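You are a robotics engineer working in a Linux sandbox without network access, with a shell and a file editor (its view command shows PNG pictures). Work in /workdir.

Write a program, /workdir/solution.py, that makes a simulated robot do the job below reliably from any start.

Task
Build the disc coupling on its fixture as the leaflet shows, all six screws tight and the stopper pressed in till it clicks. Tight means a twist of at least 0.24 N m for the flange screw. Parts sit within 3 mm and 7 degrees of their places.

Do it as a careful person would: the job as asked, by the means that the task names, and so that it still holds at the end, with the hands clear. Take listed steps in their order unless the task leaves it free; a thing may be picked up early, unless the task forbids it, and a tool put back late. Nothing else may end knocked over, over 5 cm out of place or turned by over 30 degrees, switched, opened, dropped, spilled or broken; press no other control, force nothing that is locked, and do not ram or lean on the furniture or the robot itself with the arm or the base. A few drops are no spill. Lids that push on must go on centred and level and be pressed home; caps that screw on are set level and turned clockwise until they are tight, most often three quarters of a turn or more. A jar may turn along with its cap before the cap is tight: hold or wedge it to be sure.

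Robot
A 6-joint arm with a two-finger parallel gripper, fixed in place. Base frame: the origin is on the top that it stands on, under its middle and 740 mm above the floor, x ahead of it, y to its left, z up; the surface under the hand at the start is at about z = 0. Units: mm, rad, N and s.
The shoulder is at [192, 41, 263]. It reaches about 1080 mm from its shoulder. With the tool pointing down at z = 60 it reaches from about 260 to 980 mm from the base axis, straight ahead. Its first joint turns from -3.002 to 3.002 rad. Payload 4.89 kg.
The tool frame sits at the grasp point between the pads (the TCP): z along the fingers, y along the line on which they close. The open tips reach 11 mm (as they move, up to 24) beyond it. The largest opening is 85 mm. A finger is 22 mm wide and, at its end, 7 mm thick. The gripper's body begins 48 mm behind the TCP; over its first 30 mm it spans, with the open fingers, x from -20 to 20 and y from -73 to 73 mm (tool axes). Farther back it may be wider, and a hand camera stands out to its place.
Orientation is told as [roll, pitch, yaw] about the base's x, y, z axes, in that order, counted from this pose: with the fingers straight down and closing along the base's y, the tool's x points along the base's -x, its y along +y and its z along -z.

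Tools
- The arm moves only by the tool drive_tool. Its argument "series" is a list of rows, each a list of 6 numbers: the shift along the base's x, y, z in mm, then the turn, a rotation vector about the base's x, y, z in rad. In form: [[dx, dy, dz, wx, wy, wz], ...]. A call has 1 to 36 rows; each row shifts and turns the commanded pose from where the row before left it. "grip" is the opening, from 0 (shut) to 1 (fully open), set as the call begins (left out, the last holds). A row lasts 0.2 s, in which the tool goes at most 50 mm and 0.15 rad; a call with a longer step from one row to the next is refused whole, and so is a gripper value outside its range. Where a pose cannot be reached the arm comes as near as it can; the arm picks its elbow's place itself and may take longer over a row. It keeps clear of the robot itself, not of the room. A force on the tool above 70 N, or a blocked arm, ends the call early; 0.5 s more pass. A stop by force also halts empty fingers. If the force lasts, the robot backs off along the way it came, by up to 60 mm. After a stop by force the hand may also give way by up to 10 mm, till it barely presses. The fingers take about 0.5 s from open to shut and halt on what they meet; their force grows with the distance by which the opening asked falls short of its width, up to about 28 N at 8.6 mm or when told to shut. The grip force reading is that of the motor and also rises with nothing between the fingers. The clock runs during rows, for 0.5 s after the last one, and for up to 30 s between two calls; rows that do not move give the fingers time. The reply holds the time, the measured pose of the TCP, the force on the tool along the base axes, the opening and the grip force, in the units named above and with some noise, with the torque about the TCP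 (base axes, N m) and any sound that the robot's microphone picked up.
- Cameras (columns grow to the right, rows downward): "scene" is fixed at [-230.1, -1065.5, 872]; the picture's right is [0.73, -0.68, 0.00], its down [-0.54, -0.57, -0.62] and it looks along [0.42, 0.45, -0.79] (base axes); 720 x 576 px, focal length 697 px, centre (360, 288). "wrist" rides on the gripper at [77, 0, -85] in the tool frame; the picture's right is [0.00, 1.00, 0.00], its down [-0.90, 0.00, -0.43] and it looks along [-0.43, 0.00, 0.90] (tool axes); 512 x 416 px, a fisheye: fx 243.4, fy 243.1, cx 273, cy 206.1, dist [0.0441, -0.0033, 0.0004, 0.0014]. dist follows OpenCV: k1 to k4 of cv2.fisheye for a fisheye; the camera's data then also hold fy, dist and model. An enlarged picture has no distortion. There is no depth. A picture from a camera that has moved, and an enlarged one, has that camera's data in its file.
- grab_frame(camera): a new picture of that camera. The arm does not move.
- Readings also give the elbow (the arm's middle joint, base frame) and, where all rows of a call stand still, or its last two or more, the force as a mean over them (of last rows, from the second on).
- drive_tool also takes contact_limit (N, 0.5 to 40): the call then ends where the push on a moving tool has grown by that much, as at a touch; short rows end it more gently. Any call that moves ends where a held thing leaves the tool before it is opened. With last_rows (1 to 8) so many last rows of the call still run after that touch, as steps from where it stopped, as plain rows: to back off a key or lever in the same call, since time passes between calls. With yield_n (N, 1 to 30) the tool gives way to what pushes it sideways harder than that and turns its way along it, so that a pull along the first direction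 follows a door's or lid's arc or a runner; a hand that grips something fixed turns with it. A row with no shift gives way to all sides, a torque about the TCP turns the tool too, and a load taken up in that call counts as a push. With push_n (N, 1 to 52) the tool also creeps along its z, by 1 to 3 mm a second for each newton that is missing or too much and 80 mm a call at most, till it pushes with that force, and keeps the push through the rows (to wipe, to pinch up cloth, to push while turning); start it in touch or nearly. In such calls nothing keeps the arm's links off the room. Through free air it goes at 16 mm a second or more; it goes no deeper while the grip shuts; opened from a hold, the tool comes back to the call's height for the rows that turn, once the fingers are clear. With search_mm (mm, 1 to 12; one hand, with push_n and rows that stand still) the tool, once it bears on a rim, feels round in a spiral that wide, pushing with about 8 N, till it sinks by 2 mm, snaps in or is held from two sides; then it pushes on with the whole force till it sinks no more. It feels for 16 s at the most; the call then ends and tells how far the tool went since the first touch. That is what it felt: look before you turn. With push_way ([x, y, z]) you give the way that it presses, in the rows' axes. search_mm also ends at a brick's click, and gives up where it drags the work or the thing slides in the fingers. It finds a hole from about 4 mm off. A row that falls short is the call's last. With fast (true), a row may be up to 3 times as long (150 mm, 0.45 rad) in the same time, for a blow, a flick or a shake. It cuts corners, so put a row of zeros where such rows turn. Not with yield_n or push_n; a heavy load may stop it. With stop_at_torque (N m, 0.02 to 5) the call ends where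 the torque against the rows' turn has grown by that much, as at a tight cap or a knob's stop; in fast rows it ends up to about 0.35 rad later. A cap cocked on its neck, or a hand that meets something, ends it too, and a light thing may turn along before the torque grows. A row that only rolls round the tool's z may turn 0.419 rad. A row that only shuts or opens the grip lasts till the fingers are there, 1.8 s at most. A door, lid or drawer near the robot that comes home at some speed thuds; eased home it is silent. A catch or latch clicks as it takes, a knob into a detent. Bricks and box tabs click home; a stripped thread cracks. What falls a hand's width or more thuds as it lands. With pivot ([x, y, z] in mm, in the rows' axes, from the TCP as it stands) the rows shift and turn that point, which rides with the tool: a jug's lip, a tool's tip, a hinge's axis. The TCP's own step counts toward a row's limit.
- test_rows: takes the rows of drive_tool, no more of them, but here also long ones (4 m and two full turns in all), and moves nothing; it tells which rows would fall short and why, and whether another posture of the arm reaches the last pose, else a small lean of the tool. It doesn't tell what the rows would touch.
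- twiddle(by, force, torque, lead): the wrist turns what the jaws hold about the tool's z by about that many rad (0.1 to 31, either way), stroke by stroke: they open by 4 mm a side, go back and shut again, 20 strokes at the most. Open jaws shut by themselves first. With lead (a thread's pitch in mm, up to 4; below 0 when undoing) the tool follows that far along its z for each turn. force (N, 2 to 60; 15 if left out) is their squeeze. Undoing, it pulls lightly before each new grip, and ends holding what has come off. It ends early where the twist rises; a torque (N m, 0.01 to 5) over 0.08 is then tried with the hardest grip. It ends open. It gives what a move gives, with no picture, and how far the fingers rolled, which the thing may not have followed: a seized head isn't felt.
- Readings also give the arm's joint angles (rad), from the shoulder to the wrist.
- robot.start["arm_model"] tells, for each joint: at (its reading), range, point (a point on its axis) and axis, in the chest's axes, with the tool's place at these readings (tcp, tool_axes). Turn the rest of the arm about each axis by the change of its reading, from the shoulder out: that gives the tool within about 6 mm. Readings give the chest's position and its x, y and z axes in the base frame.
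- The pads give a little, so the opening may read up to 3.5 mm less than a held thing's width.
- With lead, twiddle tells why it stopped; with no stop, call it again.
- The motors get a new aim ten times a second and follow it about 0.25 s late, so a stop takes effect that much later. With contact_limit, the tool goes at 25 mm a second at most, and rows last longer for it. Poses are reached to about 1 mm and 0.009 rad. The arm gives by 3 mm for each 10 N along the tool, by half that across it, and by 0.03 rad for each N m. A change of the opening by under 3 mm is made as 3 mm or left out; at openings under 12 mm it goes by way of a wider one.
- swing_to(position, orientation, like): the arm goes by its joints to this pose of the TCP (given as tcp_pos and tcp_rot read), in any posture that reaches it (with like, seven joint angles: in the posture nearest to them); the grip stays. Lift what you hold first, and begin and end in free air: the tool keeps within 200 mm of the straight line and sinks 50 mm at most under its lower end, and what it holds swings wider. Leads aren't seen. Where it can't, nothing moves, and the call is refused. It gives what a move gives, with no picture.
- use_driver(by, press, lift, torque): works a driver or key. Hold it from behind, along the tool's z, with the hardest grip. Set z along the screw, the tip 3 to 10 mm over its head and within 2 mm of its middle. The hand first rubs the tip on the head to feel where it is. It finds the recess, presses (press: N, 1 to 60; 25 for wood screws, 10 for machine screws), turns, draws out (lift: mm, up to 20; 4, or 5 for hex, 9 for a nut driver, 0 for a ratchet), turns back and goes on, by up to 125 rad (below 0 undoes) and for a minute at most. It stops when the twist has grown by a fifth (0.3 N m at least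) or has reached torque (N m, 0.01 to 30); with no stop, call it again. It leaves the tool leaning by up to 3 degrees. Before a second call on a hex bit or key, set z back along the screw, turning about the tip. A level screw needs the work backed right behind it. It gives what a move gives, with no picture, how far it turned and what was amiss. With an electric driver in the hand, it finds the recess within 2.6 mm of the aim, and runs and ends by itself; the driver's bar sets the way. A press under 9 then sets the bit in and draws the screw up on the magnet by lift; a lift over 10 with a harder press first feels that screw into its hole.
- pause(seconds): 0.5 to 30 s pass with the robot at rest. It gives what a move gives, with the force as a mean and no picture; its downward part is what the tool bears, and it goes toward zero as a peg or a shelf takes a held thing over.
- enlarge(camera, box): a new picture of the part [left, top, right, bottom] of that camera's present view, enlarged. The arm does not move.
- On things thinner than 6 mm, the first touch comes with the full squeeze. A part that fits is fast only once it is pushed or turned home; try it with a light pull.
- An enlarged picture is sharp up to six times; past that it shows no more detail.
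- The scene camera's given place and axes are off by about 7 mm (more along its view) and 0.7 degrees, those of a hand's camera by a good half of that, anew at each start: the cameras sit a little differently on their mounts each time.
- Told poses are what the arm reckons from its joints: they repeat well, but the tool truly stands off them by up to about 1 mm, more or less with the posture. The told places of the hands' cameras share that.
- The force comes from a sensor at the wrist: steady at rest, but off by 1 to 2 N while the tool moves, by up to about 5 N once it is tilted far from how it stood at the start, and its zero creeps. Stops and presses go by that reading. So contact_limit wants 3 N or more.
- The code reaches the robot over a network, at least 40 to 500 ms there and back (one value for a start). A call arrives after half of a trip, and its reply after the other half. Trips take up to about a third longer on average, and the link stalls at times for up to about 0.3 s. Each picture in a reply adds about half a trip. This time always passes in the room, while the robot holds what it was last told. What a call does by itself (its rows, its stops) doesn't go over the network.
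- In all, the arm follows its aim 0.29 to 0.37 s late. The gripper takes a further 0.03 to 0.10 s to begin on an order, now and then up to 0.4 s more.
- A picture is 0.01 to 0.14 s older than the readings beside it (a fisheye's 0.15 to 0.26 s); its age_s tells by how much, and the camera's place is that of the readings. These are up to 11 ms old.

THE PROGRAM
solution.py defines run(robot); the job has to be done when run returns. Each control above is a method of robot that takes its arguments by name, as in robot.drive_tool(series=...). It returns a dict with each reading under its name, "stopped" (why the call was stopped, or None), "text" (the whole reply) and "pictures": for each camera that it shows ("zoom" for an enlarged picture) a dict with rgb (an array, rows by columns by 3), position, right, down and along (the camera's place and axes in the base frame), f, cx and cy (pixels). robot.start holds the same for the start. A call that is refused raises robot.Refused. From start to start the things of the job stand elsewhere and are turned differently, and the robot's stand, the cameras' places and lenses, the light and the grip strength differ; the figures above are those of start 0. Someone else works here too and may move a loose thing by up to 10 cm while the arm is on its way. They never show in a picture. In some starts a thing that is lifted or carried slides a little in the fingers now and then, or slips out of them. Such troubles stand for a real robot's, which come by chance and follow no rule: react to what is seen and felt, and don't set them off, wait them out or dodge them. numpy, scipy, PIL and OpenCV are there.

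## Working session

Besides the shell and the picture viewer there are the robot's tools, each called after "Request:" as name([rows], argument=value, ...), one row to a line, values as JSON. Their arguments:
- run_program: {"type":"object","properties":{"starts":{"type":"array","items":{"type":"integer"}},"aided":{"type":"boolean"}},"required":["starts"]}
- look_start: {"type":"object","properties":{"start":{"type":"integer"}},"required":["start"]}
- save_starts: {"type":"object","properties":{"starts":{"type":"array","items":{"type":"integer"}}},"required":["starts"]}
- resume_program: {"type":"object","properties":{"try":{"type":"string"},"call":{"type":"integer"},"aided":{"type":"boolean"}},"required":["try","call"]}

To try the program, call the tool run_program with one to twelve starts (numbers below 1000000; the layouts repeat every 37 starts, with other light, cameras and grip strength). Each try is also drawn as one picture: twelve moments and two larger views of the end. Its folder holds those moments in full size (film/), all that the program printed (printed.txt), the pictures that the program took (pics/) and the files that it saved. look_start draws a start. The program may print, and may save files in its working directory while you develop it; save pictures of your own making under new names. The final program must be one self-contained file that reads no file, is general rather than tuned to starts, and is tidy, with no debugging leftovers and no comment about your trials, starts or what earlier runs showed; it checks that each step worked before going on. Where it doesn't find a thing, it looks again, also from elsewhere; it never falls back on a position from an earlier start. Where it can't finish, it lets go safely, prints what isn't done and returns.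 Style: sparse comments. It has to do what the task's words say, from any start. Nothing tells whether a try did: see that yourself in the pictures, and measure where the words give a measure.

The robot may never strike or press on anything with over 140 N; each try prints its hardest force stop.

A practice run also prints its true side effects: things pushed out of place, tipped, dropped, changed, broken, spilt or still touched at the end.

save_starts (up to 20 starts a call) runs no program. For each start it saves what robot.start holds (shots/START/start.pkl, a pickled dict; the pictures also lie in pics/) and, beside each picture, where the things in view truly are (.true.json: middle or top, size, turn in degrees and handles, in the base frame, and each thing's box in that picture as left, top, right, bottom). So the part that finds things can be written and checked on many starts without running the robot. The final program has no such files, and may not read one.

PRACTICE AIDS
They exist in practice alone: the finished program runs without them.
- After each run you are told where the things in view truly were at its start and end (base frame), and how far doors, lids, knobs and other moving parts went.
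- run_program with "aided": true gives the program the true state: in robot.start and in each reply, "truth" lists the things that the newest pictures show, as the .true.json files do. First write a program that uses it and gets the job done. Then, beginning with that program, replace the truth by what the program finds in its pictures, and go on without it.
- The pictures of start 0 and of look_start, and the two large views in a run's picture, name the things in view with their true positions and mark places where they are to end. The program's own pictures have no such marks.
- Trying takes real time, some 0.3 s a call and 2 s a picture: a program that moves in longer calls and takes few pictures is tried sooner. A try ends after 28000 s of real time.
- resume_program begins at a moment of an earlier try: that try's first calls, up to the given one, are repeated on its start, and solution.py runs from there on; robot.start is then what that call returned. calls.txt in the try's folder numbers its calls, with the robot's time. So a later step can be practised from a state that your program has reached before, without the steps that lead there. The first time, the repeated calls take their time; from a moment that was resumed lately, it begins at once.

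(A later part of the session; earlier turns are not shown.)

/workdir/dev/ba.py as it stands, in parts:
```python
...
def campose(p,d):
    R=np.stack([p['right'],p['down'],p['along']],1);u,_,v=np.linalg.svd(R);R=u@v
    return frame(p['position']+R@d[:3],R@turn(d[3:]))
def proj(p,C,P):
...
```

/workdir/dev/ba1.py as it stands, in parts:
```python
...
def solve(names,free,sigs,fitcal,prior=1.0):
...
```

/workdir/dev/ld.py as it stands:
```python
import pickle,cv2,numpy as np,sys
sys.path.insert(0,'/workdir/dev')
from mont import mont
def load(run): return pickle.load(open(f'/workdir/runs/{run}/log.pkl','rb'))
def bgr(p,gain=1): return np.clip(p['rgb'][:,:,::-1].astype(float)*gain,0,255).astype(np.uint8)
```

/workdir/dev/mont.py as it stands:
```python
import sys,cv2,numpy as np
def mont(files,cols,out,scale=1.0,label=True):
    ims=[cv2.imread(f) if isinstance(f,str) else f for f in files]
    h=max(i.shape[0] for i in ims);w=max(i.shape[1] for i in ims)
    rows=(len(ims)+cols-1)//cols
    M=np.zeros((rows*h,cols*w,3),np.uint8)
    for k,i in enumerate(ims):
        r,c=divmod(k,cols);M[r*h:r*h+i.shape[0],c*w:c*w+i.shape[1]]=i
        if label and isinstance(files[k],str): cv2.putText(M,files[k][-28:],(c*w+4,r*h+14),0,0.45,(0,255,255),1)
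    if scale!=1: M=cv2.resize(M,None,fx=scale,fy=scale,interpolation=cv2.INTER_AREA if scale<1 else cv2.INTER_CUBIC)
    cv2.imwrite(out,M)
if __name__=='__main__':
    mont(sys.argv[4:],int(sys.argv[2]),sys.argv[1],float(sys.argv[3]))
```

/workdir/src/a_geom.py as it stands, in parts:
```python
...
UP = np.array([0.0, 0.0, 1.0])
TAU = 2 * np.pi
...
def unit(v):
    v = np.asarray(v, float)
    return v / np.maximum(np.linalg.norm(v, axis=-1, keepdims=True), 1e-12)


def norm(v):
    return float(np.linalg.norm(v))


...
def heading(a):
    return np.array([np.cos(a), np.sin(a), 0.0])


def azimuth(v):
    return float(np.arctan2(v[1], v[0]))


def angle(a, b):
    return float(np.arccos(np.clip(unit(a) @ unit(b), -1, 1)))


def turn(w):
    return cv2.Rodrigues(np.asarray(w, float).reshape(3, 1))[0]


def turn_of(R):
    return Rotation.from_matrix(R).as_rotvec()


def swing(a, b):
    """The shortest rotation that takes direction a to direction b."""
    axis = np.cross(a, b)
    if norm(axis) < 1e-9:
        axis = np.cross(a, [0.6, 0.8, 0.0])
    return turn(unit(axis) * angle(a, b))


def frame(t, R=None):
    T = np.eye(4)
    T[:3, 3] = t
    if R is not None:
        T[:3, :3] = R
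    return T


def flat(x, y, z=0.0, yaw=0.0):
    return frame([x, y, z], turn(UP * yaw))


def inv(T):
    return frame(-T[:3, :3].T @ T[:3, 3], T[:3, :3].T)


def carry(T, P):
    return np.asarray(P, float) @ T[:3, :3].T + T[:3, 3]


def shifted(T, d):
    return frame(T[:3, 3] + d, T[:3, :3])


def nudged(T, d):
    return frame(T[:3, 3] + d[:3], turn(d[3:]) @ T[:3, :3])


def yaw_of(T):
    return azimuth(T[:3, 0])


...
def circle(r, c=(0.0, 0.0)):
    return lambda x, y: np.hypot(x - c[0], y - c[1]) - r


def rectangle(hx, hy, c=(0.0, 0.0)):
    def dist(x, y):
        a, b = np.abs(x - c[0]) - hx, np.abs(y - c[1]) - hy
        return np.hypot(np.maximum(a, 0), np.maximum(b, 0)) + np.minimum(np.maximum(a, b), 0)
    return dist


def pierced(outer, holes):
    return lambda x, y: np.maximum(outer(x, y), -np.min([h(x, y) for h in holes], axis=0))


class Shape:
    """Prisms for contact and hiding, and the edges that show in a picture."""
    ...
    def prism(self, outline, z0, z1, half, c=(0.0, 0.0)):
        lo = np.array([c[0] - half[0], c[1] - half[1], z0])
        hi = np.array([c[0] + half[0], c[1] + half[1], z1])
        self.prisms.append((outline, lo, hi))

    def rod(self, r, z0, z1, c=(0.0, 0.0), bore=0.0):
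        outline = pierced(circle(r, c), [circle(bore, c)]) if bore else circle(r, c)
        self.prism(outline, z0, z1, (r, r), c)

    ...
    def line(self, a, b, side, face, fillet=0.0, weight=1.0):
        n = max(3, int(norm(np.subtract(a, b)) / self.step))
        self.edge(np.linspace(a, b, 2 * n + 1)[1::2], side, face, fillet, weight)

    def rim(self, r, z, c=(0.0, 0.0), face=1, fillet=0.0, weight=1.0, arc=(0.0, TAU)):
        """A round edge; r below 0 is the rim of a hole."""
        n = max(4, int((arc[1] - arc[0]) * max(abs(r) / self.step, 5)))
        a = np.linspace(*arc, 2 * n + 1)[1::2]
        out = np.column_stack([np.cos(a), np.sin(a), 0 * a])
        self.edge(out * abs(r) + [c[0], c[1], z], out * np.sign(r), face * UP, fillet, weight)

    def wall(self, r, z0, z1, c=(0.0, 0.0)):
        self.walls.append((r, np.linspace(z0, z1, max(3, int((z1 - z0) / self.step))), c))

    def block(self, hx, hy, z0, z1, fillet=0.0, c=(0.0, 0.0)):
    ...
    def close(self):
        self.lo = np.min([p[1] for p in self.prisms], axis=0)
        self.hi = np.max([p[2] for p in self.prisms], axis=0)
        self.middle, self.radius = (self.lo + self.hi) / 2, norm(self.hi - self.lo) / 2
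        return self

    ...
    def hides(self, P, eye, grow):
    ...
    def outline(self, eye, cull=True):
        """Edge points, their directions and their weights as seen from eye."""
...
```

```bash
cd /workdir; cat > src/b_shapes.py <<'E'


# ---------------------------------------------------------------- the kit

BOLT_CIRCLE = 35.0
SHANK = 26.0
HEAD_TOP = 9.3
KEY_GRIP = 97.0


def bolt(k):
    """Place of hole k of six; the even ones are in line with the fixture's pin."""
    return BOLT_CIRCLE * heading(k * TAU / 6)


def hub_shape(flange, tapped):
    """Notches at the even places, holes at the odd ones."""
    s, holes = Shape(1.5), []
    for k in range(3):
        a = k * TAU / 3
        out, across, c = heading(a), heading(a + TAU / 4), bolt(2 * k + 1)[:2]
        s.rim(-6.55, flange, c, fillet=0.3)
        if tapped:
            s.rim(-4.5, flange - 3.8, c, fillet=0.3, weight=0.5)
        else:
            s.rim(-6.6, 0, c, face=-1, weight=0.3)
        for z, face, weight in ((flange, 1, 1.0), (0, -1, 0.3)):
            s.rim(46, z, (0, 0), face, 0.5, weight, (a + 0.3, a + TAU / 3 - 0.3))
            s.rim(-10.05, z, out[:2] * 37, face, 0.5, weight, (a + TAU / 4, a + 3 * TAU / 4))
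            for side in (-across, across):
                s.line(out * 37.5 + side * 10.1 + UP * z, out * 41.5 + side * 10.2 + UP * z,
                       -side, face * UP, 0.5, weight)
        holes += [circle(6.5, c), circle(10, out[:2] * 37), circle(10.3, out[:2] * 43)]
    s.prism(pierced(circle(46), holes), 0, flange, (46, 46))
    s.rod(18, flange, 32, bore=11)
    s.rim(18.05, 32, fillet=1.3)
    s.rim(-11, 32, fillet=1.3)
    s.wall(18.05, flange + 1, 30.5)
    return s.close()


def disc_shape():
    """Brass nuts at the even places, plain holes at the odd ones."""
    s, holes, half = Shape(1.5), [circle(20.9)], 41.4
    for k in range(6):
        a = k * TAU / 6
        out, across, c = heading(a + TAU / 12), heading(a + TAU / 3), bolt(k)[:2]
        for z, face in ((12, 1), (8.5, -1)):
            s.line(out * half - across * 17 + UP * z, out * half + across * 17 + UP * z, out, face * UP, 0.3)
            s.rim(11.75, z, heading(a)[:2] * 34.2, face, 0.3, arc=(a - 0.5, a + 0.5))
            if k % 2:
                s.rim(-6.55, z, c, face, 0.3)
        if k % 2:
            holes.append(circle(6.5, c))
        else:
            s.rim(8.95, 12.2, c, fillet=-1)
            s.rim(-6.4, 12.2, c, fillet=0.3)
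            s.rod(9, 0, 12, c)
            s.wall(9, 1, 7.5, c)
    s.rim(-20.9, 12, fillet=0.3)
    s.rim(-20.9, 8.5, face=-1, fillet=0.3)

    def hexagon(x, y):
        across_flats = np.maximum(np.abs(y), np.abs(x) * 0.866 + np.abs(y) * 0.5)
        return np.maximum(across_flats - half, np.hypot(x, y) - 46)
    s.prism(pierced(hexagon, holes), 8.5, 12, (46, 46))
    return s.close()


def bush_shape():
    s = Shape(0.8)
    s.rod(9.5, 3, 13)
    s.rod(6.15, 0, 16, bore=4)
    s.wall(9.53, 3.5, 12.5)
    for face, shoulder, end in ((1, 13, 16), (-1, 3, 0)):
        s.rim(9.53, shoulder, face=face, fillet=0.4)
        s.rim(6.15, end, face=face, fillet=0.8, weight=0.7)
        s.rim(-4.0, end, face=face, fillet=0.5)
    return s.close()


def stopper_shape():
    s = Shape(0.8)
    s.rod(13, 8, 18)
    s.rod(9.9, 0, 8)
    s.rim(13, 18, fillet=1.5)
    s.rim(13, 8, face=-1, fillet=0.4)
    s.rim(9.9, 0, face=-1, fillet=1.5)
    s.wall(13, 8.5, 16)
    s.wall(9.9, 2, 8)
    return s.close()


def screw_shape():
    """The origin is under the flange, z towards the head."""
    s = Shape(0.8)
    s.rod(6.5, 1.5, HEAD_TOP)
    s.rod(9, 0, 1.5)
    s.rod(3.9, 1 - SHANK, 0)
    s.rod(2.8, -SHANK, 0)
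    s.rim(6.47, HEAD_TOP, fillet=0.7)
    s.rim(9.05, 1.5, fillet=0.5)
    s.rim(9.05, 0, face=-1, fillet=0.5)
    s.rim(2.8, -SHANK, face=-1, fillet=0.3)
    s.wall(6.47, 2, HEAD_TOP - 1)
    s.wall(3.9, 2 - SHANK, -0.5)
    return s.close()


def fixture_shape():
    """The origin is under the mandrel, x towards the brass pin."""
    s = Shape(2.0)
    s.block(51.9, 65.8, 0, 9, 1.0)
    s.rod(25, 9, 20)
    s.rim(24.95, 20, fillet=0.3)
    s.wall(24.95, 10, 19)
    for r, top, c in ((10.0, 47, (0.0, 0.0)), (9.3, 34, (38.0, 0.0))):
        s.rod(r, 9, top - 4, c)
        s.rod(r - 3, 9, top, c)
        s.wall(r, 21, top - 6, c)
        s.rim(r, top, c, fillet=8.0, weight=0.3)
    for c in ((41, 55), (41, -55), (-41, 55), (-41, -55)):
        s.rod(6, 9, 14, c)
        s.rim(5.3, 14, c, fillet=-1, weight=0.3)
    return s.close()


RACK_HOLES = [np.array([x, y, 23.3]) for x in (-24.0, 24.0) for y in (-48.0, 0.0, 48.0)]
HOLDER_HOLE = np.array([0.0, 0.0, 41.5])


def rack_shape():
    s = Shape(2.0)
    s.block(44, 68, 0, RACK_HOLES[0][2], 0.3)
    for hole in RACK_HOLES:
        s.rim(-4.15, hole[2], hole[:2], fillet=0.3)
    return s.close()


def holder_shape():
    s = Shape(2.0)
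    s.block(30, 30, 0, HOLDER_HOLE[2], 0.3)
    s.rim(-4.25, HOLDER_HOLE[2], fillet=0.3)
    return s.close()


def key_shape():
    """The origin is at the tip, x along the handle."""
    s = Shape(1.5)
    s.block(36, 8, KEY_GRIP - 11, KEY_GRIP + 11, 5.0)
    s.rod(3.3, 0, KEY_GRIP - 11)
    s.rod(5.5, KEY_GRIP - 23, KEY_GRIP - 11)
    s.wall(3.25, 1, KEY_GRIP - 24)
    s.rim(4.9, KEY_GRIP - 23, face=-1)
    return s.close()


SHAPES = {'thick hub': hub_shape(14, True), 'thin hub': hub_shape(8, False), 'disc': disc_shape(),
          'bush': bush_shape(), 'stopper': stopper_shape(), 'screw': screw_shape(),
          'fixture': fixture_shape(), 'rack': rack_shape(), 'holder': holder_shape(), 'key': key_shape()}


class Thing:
    def __init__(self, kind, T, shape=None):
        self.kind, self.T, self.shape = kind, T, shape or SHAPES[kind]

    @property
    def middle(self):
        return carry(self.T, self.shape.middle)


# ---------------------------------------------------------------- the hand

MOUNT = frame([76.9, -0.1, -84.8], turn([-0.34895, -0.34957, 1.54337]))
PAD_END = 3.5


def tip_reach(width):
    """How far the finger tips stand beyond the TCP."""
    return PAD_END + np.interp(width, [0, 10, 21, 32, 42, 53, 64, 75, 85.1],
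                               [20.4, 20.75, 20.6, 19.85, 18.7, 16.85, 14.4, 11.2, 7.5])


def hand_shape(width):
    s, tip, gap = Shape(), tip_reach(width), width / 2

    def box(x0, x1, y0, y1, z0, z1):
        half, c = ((x1 - x0) / 2, abs(y1 - y0) / 2), ((x0 + x1) / 2, (y0 + y1) / 2)
        s.prism(rectangle(*half, c), z0, z1, half, c)
    for side in (-1, 1):
        box(-11, 11, side * gap, side * (gap + 6.6), tip - 37.5, tip)
        box(-8, 8, side * (gap + 6), side * (gap + 13.5), tip - 45, tip - 9)
        box(-19.5, 19.5, side * gap, side * (gap + 20), tip - 62, tip - 36)
        box(-19.5, 19.5, side * max(gap - 22, 0), side * (45 + 0.66 * gap), -85, tip - 55)
    box(-20, 20, -45, 45, -95, -48)
    s.rod(40, -205, -72)
    box(-62, -36, -16, 16, -128, -74)
    box(36, 100, -15, 15, -125, -78)
    return s.close()


def pad_shape(width):
    """The borders of the pads' pale sides."""
    s, end, out = Shape(1.0), tip_reach(width) - PAD_END, np.array([1.0, 0.0, 0.0])
    for side in (-1, 1):
        inner, outer = side * (width / 2 + 1.6), side * (width / 2 + 6.6)
        for y in (inner, outer):
            s.line([11, y, end - 31], [11, y, end - 2], [0, 1, 0], out, -1)
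        for z, weight in ((end - 34.1, 3.0), (end, 0.5)):
            s.line([11, inner + side, z], [11, outer - side, z], UP, out, -1, weight)
    s.prism(rectangle(1, 1), end - 34, end, (1, width / 2 + 7))
    return s.close()
E
cat > src/c_vision.py <<'E'


# ---------------------------------------------------------------- pictures and model fitting

class View:
    """A picture with its camera's pose; mount is where the camera truly sits on the tool."""

    def __init__(self, picture, mount=None, width=None):
        self.rgb = np.ascontiguousarray(picture['rgb'][..., :3], np.uint8)
        self.size = np.array(self.rgb.shape[1::-1])
        self.f = np.array([picture['f'], picture.get('fy', picture['f'])], float)
        self.centre = np.array([picture['cx'], picture['cy']], float)
        self.dist = picture.get('dist') if picture.get('model') == 'fisheye' else None
        u, _, v = np.linalg.svd(np.column_stack([picture[k] for k in ('right', 'down', 'along')]))
        self.C = frame(picture['position'], u @ v)
        self.hand = None
        if mount is not None:
            self.tool = self.C @ inv(MOUNT)
            self.C = self.tool @ mount
            self.hand = Thing('hand', self.tool, hand_shape(width))
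        self._smooth = self._oriented = None

    @property
    def eye(self):
        return self.C[:3, 3]

    def project(self, P):
        q = (np.asarray(P, float) - self.eye) @ self.C[:3, :3]
        if self.dist is None:
            return q[..., :2] / np.maximum(q[..., 2:], 1e-3) * self.f + self.centre
        return fisheye(q, self.dist) * self.f + self.centre

    def inside(self, uv, margin=0):
        return ((uv >= margin) & (uv <= self.size - 1 - margin)).all(-1)

    def on_plane(self, uv, z):
        ray = np.column_stack([(np.atleast_2d(uv) - self.centre) / self.f, np.ones(np.size(uv) // 2)])
        ray = ray @ self.C[:3, :3].T
        return self.eye + ray * (z - self.eye[2]) / ray[:, 2:]

    def scale(self, point):
        """Pixels to the millimetre at a point."""
        return self.f[0] / max((point - self.eye) @ self.C[:3, 2], 1.0)

    def hidden(self, P, blockers, grow=0.0):
        hidden = np.zeros(len(P), bool)
        for thing in list(blockers) + [self.hand] * (self.hand is not None):
            local = inv(thing.T)
            lifted = P + 0.8 * unit(self.eye - P)
            hidden |= thing.shape.hides(carry(local, lifted), carry(local, self.eye),
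                                        0.4 if thing is self.hand else grow)
        return hidden

    def colours(self, P):
        return sample(self.smooth, self.project(P))

    @property
    def smooth(self):
        if self._smooth is None:
            self._smooth = cv2.GaussianBlur(self.rgb.astype(np.float32), (0, 0), 0.9)
        return self._smooth

    @property
    def tone(self):
        """The picture with its darks stretched, so that edges count alike in light and shade."""
        if self._oriented is None:
            self._tone = np.sqrt(self.smooth + 6) * 20
            dx, dy = (cv2.Sobel(self._tone, cv2.CV_32F, *d, scale=0.125) for d in ((1, 0), (0, 1)))
            xx, xy, yy = ((a * b).sum(2) for a, b in ((dx, dx), (dx, dy), (dy, dy)))
            self.grain = max(2.0, 3.2 * float(np.sqrt(np.median(xx + yy))))
            self._oriented = []
            for a in np.arange(8) * np.pi / 8:
                across = np.cos(a) ** 2 * xx + np.sin(2 * a) * xy + np.sin(a) ** 2 * yy
                self._oriented.append(np.maximum(3 * across - 2 * (xx + yy), 0) / (xx + yy + self.grain ** 2))
            self._blurred = {}
        return self._tone

    def oriented(self, blur):
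        """For eight directions, how near each pixel is to an edge that runs across it."""
        self.tone
        if blur not in self._blurred:
            spread = np.ones((2 * blur + 1,) * 2, np.uint8)
            maps = [cv2.GaussianBlur(cv2.dilate(cv2.blur(m, (3, 3)), spread), (0, 0), 0.5 + 0.6 * blur)
                    for m in self._oriented]
            self._blurred[blur] = np.pad(np.stack(maps), ((0, 0), (1, 1), (1, 1)))
        return self._blurred[blur]

    def edge_offsets(self, uv, normal, sigma):
        """For each point, the offset to the likeliest edge along its normal, and that edge's strength."""
        reach = int(3 * sigma) + 3
        s = np.arange(-reach, reach + 1)
        along = normal[:, ::-1] * [-1, 1]
        Q = uv[:, None, None] + s[:, None, None] * normal[:, None, None] + \
            np.array([[-2.0], [0.0], [2.0]]) * along[:, None, None]
        profile = sample(self.tone, Q).mean(2)
        g = np.linalg.norm(profile[:, 2:] - profile[:, :-2], axis=2) / 2
        a, b, c = g[:, :-2], g[:, 1:-1], g[:, 2:]
        peak = (b > a) & (b >= c)
        offset = s[2:-2] + np.where(peak, 0.5 * (a - c) / np.minimum(a - 2 * b + c, -1e-6), 0)
        strength = peak * b ** 2 / (b ** 2 + (0.7 * self.grain) ** 2)
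        liking = strength * np.sqrt(b / (b.max(1, keepdims=True) + 1e-6)) * np.exp(-0.5 * (offset / sigma) ** 2)
        best = np.arange(len(uv)), liking.argmax(1)
        return offset[best], strength[best]


def fisheye(q, dist):
    r = np.maximum(np.linalg.norm(q[..., :2], axis=-1, keepdims=True), 1e-9)
    t = np.arctan2(r, q[..., 2:])
    return q[..., :2] / r * t * (1 + sum(k * t ** (2 * i + 2) for i, k in enumerate(dist)))


def sample(image, uv):
    flat_uv = np.asarray(uv, np.float32).reshape(-1, 2)
    rows = -(-len(flat_uv) // 1024) or 1
    grid = np.resize(flat_uv if len(flat_uv) else np.zeros((1, 2), np.float32), (rows, 1024, 2))
    out = cv2.remap(image, grid, None, cv2.INTER_LINEAR, borderMode=cv2.BORDER_REPLICATE)
    return out.reshape(rows * 1024, -1)[:len(flat_uv)].reshape(np.shape(uv)[:-1] + image.shape[2:])


def traced(view, shapes, T, blockers=()):
    """The visible edge points of things placed in frame T: world points, pixels, normals, weights."""
    found = []
    for thing in shapes:
        pose = T @ thing.T
        P, way, weight = thing.shape.outline(carry(inv(pose), view.eye))
        P, way = carry(pose, P), way @ pose[:3, :3].T
        uv = view.project(P)
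        keep = view.inside(uv, 4)
        others = [Thing(o.kind, T @ o.T, o.shape) for o in shapes if o is not thing]
        keep[keep] = ~view.hidden(P[keep], others + list(blockers))
        along = unit(view.project(P[keep] + 0.1 * way[keep]) - uv[keep])
        found.append((P[keep], uv[keep], along[:, ::-1] * [-1, 1], weight[keep]))
    return [np.concatenate(part) for part in zip(*found)]


def model(kind):
    return [Thing(kind, np.eye(4))]


def search(view, shapes, poses, reach, blockers=(), blur=2, keep=1):
    """Slides each pose over the level within reach (mm); gives the best as (score, pose)."""
    maps, found = view.oriented(blur), []
    for T in poses:
        P, uv, normal, weight = traced(view, shapes, T, blockers)
        if len(P) < 12:
            continue
        middle = P.mean(0)
        every = max(1, len(P) // 160)
        P, uv, normal, weight = P[::every], uv[::every], normal[::every], weight[::every]
        step = 1.2 * blur / view.scale(middle)
        g = np.arange(-np.ceil(reach / step), np.ceil(reach / step) + 1) * step
        d = np.stack(np.meshgrid(g, g), -1).reshape(-1, 2)
        d = d[np.linalg.norm(d, axis=1) <= reach + step]
        slope = np.stack([view.project(P + e) - uv for e in np.eye(3)[:2]])
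        at = np.clip(uv + 1.5 + (d @ slope.reshape(2, -1)).reshape(len(d), -1, 2), 0, view.size + 1).astype(int)
        bins = np.round(np.arctan2(normal[:, 1], normal[:, 0]) * 8 / np.pi).astype(int) % 8
        score = maps[bins, at[..., 1], at[..., 0]] @ weight / (weight.sum() + 3)
        k = score.argmax()
        found.append((float(score[k]), shifted(T, [*d[k], 0])))
    return sorted(found, key=lambda f: -f[0])[:keep]


def refine(views, shapes, T, loose, blockers=(), axes=np.eye(3), anchor=None, sigmas=(5, 4, 3, 2, 2, 1.5, 1.5)):
    """Fits the pose to the pictures' edges. loose: how far it may shift along and turn about the axes,
    counted from anchor. Gives the pose and the share of its outline that lies on edges."""
    anchor = T if anchor is None else anchor
    stiffness = np.kron(np.eye(2), axes.T) / np.maximum(loose, 1e-5)[:, None]
    score = 0.0
    for sigma in sigmas:
        rows = []
        for view in views:
            P, uv, normal, weight = traced(view, shapes, T, blockers)
            if len(P):
                offset, strength = view.edge_offsets(uv, normal, sigma)
                G = np.column_stack([((view.project(P + 0.01 * e) - uv) * normal).sum(1) / 0.01
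                                     for e in np.eye(3)])
                rows.append((np.hstack([G, np.cross(P - T[:3, 3], G)]), offset, strength, weight))
        if sum(len(r[1]) for r in rows) < 12:
            return T, 0.0
        J, offset, strength, weight = (np.concatenate(part) for part in zip(*rows))
        away = np.r_[T[:3, 3] - anchor[:3, 3], turn_of(T[:3, :3] @ anchor[:3, :3].T)]
        d, prior = np.zeros(6), 6.0 * stiffness.T @ stiffness
        for _ in range(4):
            w = weight * strength / (1 + ((offset - J @ d) / (0.6 * sigma)) ** 2) ** 2
            d = np.linalg.solve(J.T @ (J * w[:, None]) + prior, J.T @ (w * offset) - prior @ away)
        T = nudged(T, d)
        score = float(weight @ (strength * (np.abs(offset - J @ d) < 2.0)) / (weight.sum() + 3))
    return T, score
E
cat > src/d_arm.py <<'E'


# ---------------------------------------------------------------- the arm

DOWN = np.diag([-1.0, 1.0, -1.0])
FIRST_AXIS = np.array([60.0, 0.0, 263.0])
UPPER_ARM, FOREARM, WRIST_OFFSET, WRIST_LINK, TOOL_LENGTH = 425.0, 392.0, 134.0, 100.0, 242.1
JOINT_LOW = np.array([-2.9, -1.5, 0.16, -1.05, 0.3, -2.98])
JOINT_HIGH = np.array([2.9, 1.85, 2.55, 4.6, 2.84, 2.98])
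STILL = [0.0] * 6


def solve_arm(T):
    """Joint angles (elbow up) and the centres of elbow and wrist joints, or None out of reach."""
    x, z = T[:3, 0], T[:3, 2]
    wrist = T[:3, 3] - TOOL_LENGTH * z
    w = wrist - FIRST_AXIS
    if np.hypot(w[0], w[1]) < 2 * WRIST_OFFSET:
        return None
    q1 = azimuth(w) - np.arcsin(WRIST_OFFSET / np.hypot(w[0], w[1]))
    out, side = heading(q1), heading(q1 + TAU / 4)
    link = unit(np.cross(z, side))
    far, high = (w - WRIST_LINK * link) @ out, (w - WRIST_LINK * link)[2]
    bend = (far ** 2 + high ** 2 - UPPER_ARM ** 2 - FOREARM ** 2) / (2 * UPPER_ARM * FOREARM)
    if abs(bend) > 1:
        return None
    q3 = np.arccos(bend)
    q2 = np.arctan2(far, high) - np.arctan2(FOREARM * np.sin(q3), UPPER_ARM + FOREARM * bend)
    q4 = q2 + q3 + np.arctan2(link[2], link @ out)
    q5 = np.arccos(np.clip(z @ side, -1, 1))
    q6 = np.arctan2(np.cross(-link, x) @ z, -link @ x)
    elbow = FIRST_AXIS + UPPER_ARM * (np.sin(q2) * out + np.cos(q2) * UP)
    second = wrist - WRIST_LINK * link
    return np.array([q1, q2, q3, q4, q5, q6]), np.array([elbow, second - WRIST_OFFSET * side, second, wrist])


def reachable(T):
    found = solve_arm(T)
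    return found is not None and bool(((found[0] > JOINT_LOW) & (found[0] < JOINT_HIGH)).all())


def rolled(T, a):
    return T @ frame([0, 0, 0], turn(UP * a))


def steps_between(A, B, step, twist):
    """Poses from A to B on a straight line, the last joint turning the way that its range allows."""
    d = B[:3, 3] - A[:3, 3]
    lean = turn_of(swing(A[:3, 2], B[:3, 2])) if angle(A[:3, 2], B[:3, 2]) > 1e-5 else np.zeros(3)
    roll = yaw_of(inv(frame(B[:3, 3], turn(lean) @ A[:3, :3])) @ B)

    def at(t, roll):
        return rolled(frame(A[:3, 3] + t * d, turn(t * lean) @ A[:3, :3]), t * roll)
    joints = [solve_arm(at(t, roll)) for t in np.linspace(0, 1, 2 + int(abs(roll) * 2 + norm(d) / 150))]
    last = np.array([j[0][5] for j in joints if j is not None])
    if len(last) > 1:
        roll += TAU * round((last[-1] - np.unwrap(last)[-1]) / TAU)
    n = int(max(1, np.ceil(norm(d) / step), np.ceil(np.hypot(norm(lean), roll) / twist)))
    return [at(t, roll) for t in np.linspace(0, 1, n + 1)[1:]]


def rows_through(poses):
    return [[float(v) for v in (*(B[:3, 3] - A[:3, 3]), *turn_of(B[:3, :3] @ A[:3, :3].T))]
            for A, B in zip(poses, poses[1:])]


class Arm:
    def __init__(self, robot):
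        self.robot = robot
        self.mount = MOUNT
        self.lens = robot.start['pictures']['wrist']
        self.read(robot.start)

    def read(self, reply):
        self.reply = reply
        self.T = frame(reply['tcp_pos'], Rotation.from_euler('xyz', reply['tcp_rot']).as_matrix() @ DOWN)
        self.width = reply['width']
        self.force = np.array(reply['contact_force'], float)
        self.torque = np.array(reply['torque'], float)
        return reply

    def drive(self, rows, **options):
        """Gives True when all rows ran."""
        for k in range(0, len(rows), 36):
            reply = self.read(self.robot.drive_tool(series=rows[k:k + 36], **options))
            options.pop('grip', None)
            if reply['stopped'] or 'out of reach' in reply['text']:
                return False
        return True

    def follow(self, poses, step=45.0, twist=0.14, rest=0, **options):
        path = [self.T]
        for T in poses:
            path += steps_between(path[-1], T, step, twist)
        return self.drive(rows_through(path) + [STILL] * rest, **options)

    def grip(self, width, rest=3):
        self.drive([STILL] * rest, grip=float(np.clip(width / 85.1, 0, 1)))

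    def zoom(self, points, margin=4.0):
        """An enlarged wrist picture that holds these points, or None if they are out of view."""
        q = carry(inv(self.T @ self.mount), points)
        lens = self.lens
        uv = fisheye(q, lens['dist']) * [lens['f'], lens['fy']] + [lens['cx'], lens['cy']]
        size = np.array(lens['rgb'].shape[1::-1])
        pad = margin * lens['f'] / np.linalg.norm(q, axis=1).min()
        middle, half = (uv.max(0) + uv.min(0)) / 2, max(np.ptp(uv, axis=0).max() / 2 + pad, 43)
        if not ((middle > 15) & (middle < size - 15)).all():
            return None
        return self.enlarge([*np.maximum(middle - half, 0), *np.minimum(middle + half, size)])

    def enlarge(self, box):
        reply = self.robot.enlarge(camera='wrist', box=[int(round(v)) for v in box])
        return View(reply['pictures']['zoom'], self.mount, self.width)


def corners(shape, T):
    lo, hi = shape.lo, shape.hi
    return carry(T, [[x, y, z] for x in (lo[0], hi[0]) for y in (lo[1], hi[1]) for z in (lo[2], hi[2])])
E
cat > dev/dbg.py <<'E'


import pickle, time
LOG = []
def tap(robot):
    class Tap:
        def __init__(s): s.start=robot.start; s.Refused=robot.Refused; s.last={k:v for k,v in robot.start.items() if k!='pictures'}; s.n=0; s.tag=''
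        def __getattr__(s,name):
            def call(**k):
                t=time.time();r=getattr(robot,name)(**k);s.n+=1;s.dt=time.time()-t
                if 'tcp_pos' in r: s.last={a:v for a,v in r.items() if a!='pictures'}
                for c,p in r.get('pictures',{}).items(): LOG.append((s.tag,dict(s.last,call=s.n,truth=r.get('truth')),p))
                return r
            return call
    return Tap()
def show(arm,tag=''):
    r=arm.reply;extra=[l for l in r['text'].split('\n') if not l.startswith(('time','tcp_','contact_force','torque','width','gripper_f','joint','elbow','chest'))]
    print('#%d'%arm.robot.n,tag,'t',r['time'],r['tcp_pos'],r['tcp_rot'],'F',r['contact_force'],'T',r['torque'],'w',r['width'],r['gripper_force'],r['stopped'] or '','dt%.1f'%arm.robot.dt,' | '.join(extra))
def dump(): pickle.dump(LOG,open('log.pkl','wb'))
def pp(T): return '%s yaw%.1f z%s'%(np.round(T[:3,3],2),np.degrees(yaw_of(T)),np.round(T[:3,2],3))
E
cat > dev/t1.py <<'E'
import sys;sys.path.insert(0,'dev')
from ld import *
exec(''.join(open('src/'+f).read() for f in('a_geom.py','b_shapes.py','c_vision.py','d_arm.py')))
np.set_printoptions(precision=4,suppress=True,linewidth=170)
L=load('005_start0')
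E=[]
for t,r,p in L:
    T=frame(r['tcp_pos'],Rotation.from_euler('xyz',r['tcp_rot']).as_matrix()@DOWN);s=solve_arm(T);q=np.delete(r['joint angles'],2)
    E.append(np.r_[s[0]-q,s[1][0]-r['elbow']])
print(np.abs(E).max(0),np.mean(E,0))
cal=np.array([-1.0805,-0.1731,5.0831,0.0046,0,-0.0053]);M=MOUNT@frame(cal[:3],turn(cal[3:]))
import time
for t,r,p in load('004_start0')+L:
    k={'thick':'thick hub','thin':'thin hub','disc':'disc','screw':'screw','screw_o':'screw','bush_o':'bush'}.get(t)
    if not k: continue
    v=View(p,M,85.1);t0=time.time()
    c={'thick hub':(117,-490),'thin hub':(320,-385),'disc':(390,-611),'screw':(150,-684),'bush':(126,-807)}[k]
    if k=='screw': poses=[flat(*c,7,a)@frame([0,0,0],turn([0,1.36,0]))@frame([0,0,8.3]) for a in np.arange(0,TAU,0.15)]
    else: poses=[flat(*c,0,a) for a in (np.arange(0,TAU/3,0.07) if k!='bush' else [0])]
    s,T=search(v,model(k),poses,6,blur=4)[0];t1=time.time()
    T,sc=refine([v],model(k),T,np.array([5,5,1 if k!='screw' else .3,1e-4,1e-4,.2]))
    print(k,round(s,2),round(sc,2),T[:3,3].round(2),round(yaw_of(T),3),round(v.grain,1),round(t1-t0,2),round(time.time()-t1,2))
E
python3 dev/t1.py
```

```text
[0.0016 0.0018 0.0022 0.0031 0.0017 0.0018 7.4647 2.7384 0.6109] [ 0.0001 -0.0001  0.0002  0.0002  0.     -0.0001 -6.9109 -0.2431 -0.0794]Traceback (most recent call last):
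  File "/workdir/dev/t1.py", line 20, in <module>
    s,T=search(v,model(k),poses,6,blur=4)[0];t1=time.time()
        ~~~~~~~~~~~~~~~~~~~~~~~~~~~~~~~~~^^^
IndexError: list index out of range
```

```bash
cd /workdir; sed -i '/box(-62, -36, -16, 16, -128, -74)/d; /box(36, 100, -15, 15, -125, -78)/d' src/b_shapes.py; python3 dev/t1.py
```

```text
[0.0016 0.0018 0.0022 0.0031 0.0017 0.0018 7.4647 2.7384 0.6109] [ 0.0001 -0.0001  0.0002  0.0002  0.     -0.0001 -6.9109 -0.2431 -0.0794]
thick hub 0.91 0.98 [ 114.77 -492.41   -0.1 ] 0.607 4.1 0.21 0.03
thick hub 0.89 0.94 [ 114.57 -492.43    0.1 ] 0.607 4.2 0.16 0.03
thin hub 0.88 0.95 [ 322.65 -387.16   -0.17] 1.827 4.2 0.16 0.03
thin hub 0.81 0.92 [ 322.86 -387.06   -0.03] 1.827 4.7 0.16 0.03
disc 0.81 0.88 [ 393.24 -613.34   -0.19] 1.065 4.8 0.17 0.04
disc 0.77 0.86 [ 393.29 -613.2     0.02] 1.064 5.0 0.17 0.04
screw 0.74 0.66 [ 146.68 -689.62    8.72] -2.264 3.6 0.22 0.02
screw 0.66 0.5 [ 147.22 -688.96    8.7 ] -2.249 3.8 0.2 0.02
bush 0.83 0.87 [ 128.65 -808.83   -0.53] -0.0 3.9 0.09 0.02
bush 0.81 0.85 [ 127.9  -809.33   -0.47] -0.0 3.9 0.09 0.02
screw 0.75 0.6 [ 146.9  -689.46    8.75] -2.233 4.5 0.19 0.02
screw 0.65 0.53 [ 147.09 -688.6     8.69] -2.246 4.2 0.21 0.02
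screw 0.81 0.74 [ 147.59 -688.64    8.73] -2.263 3.5 0.21 0.02
```

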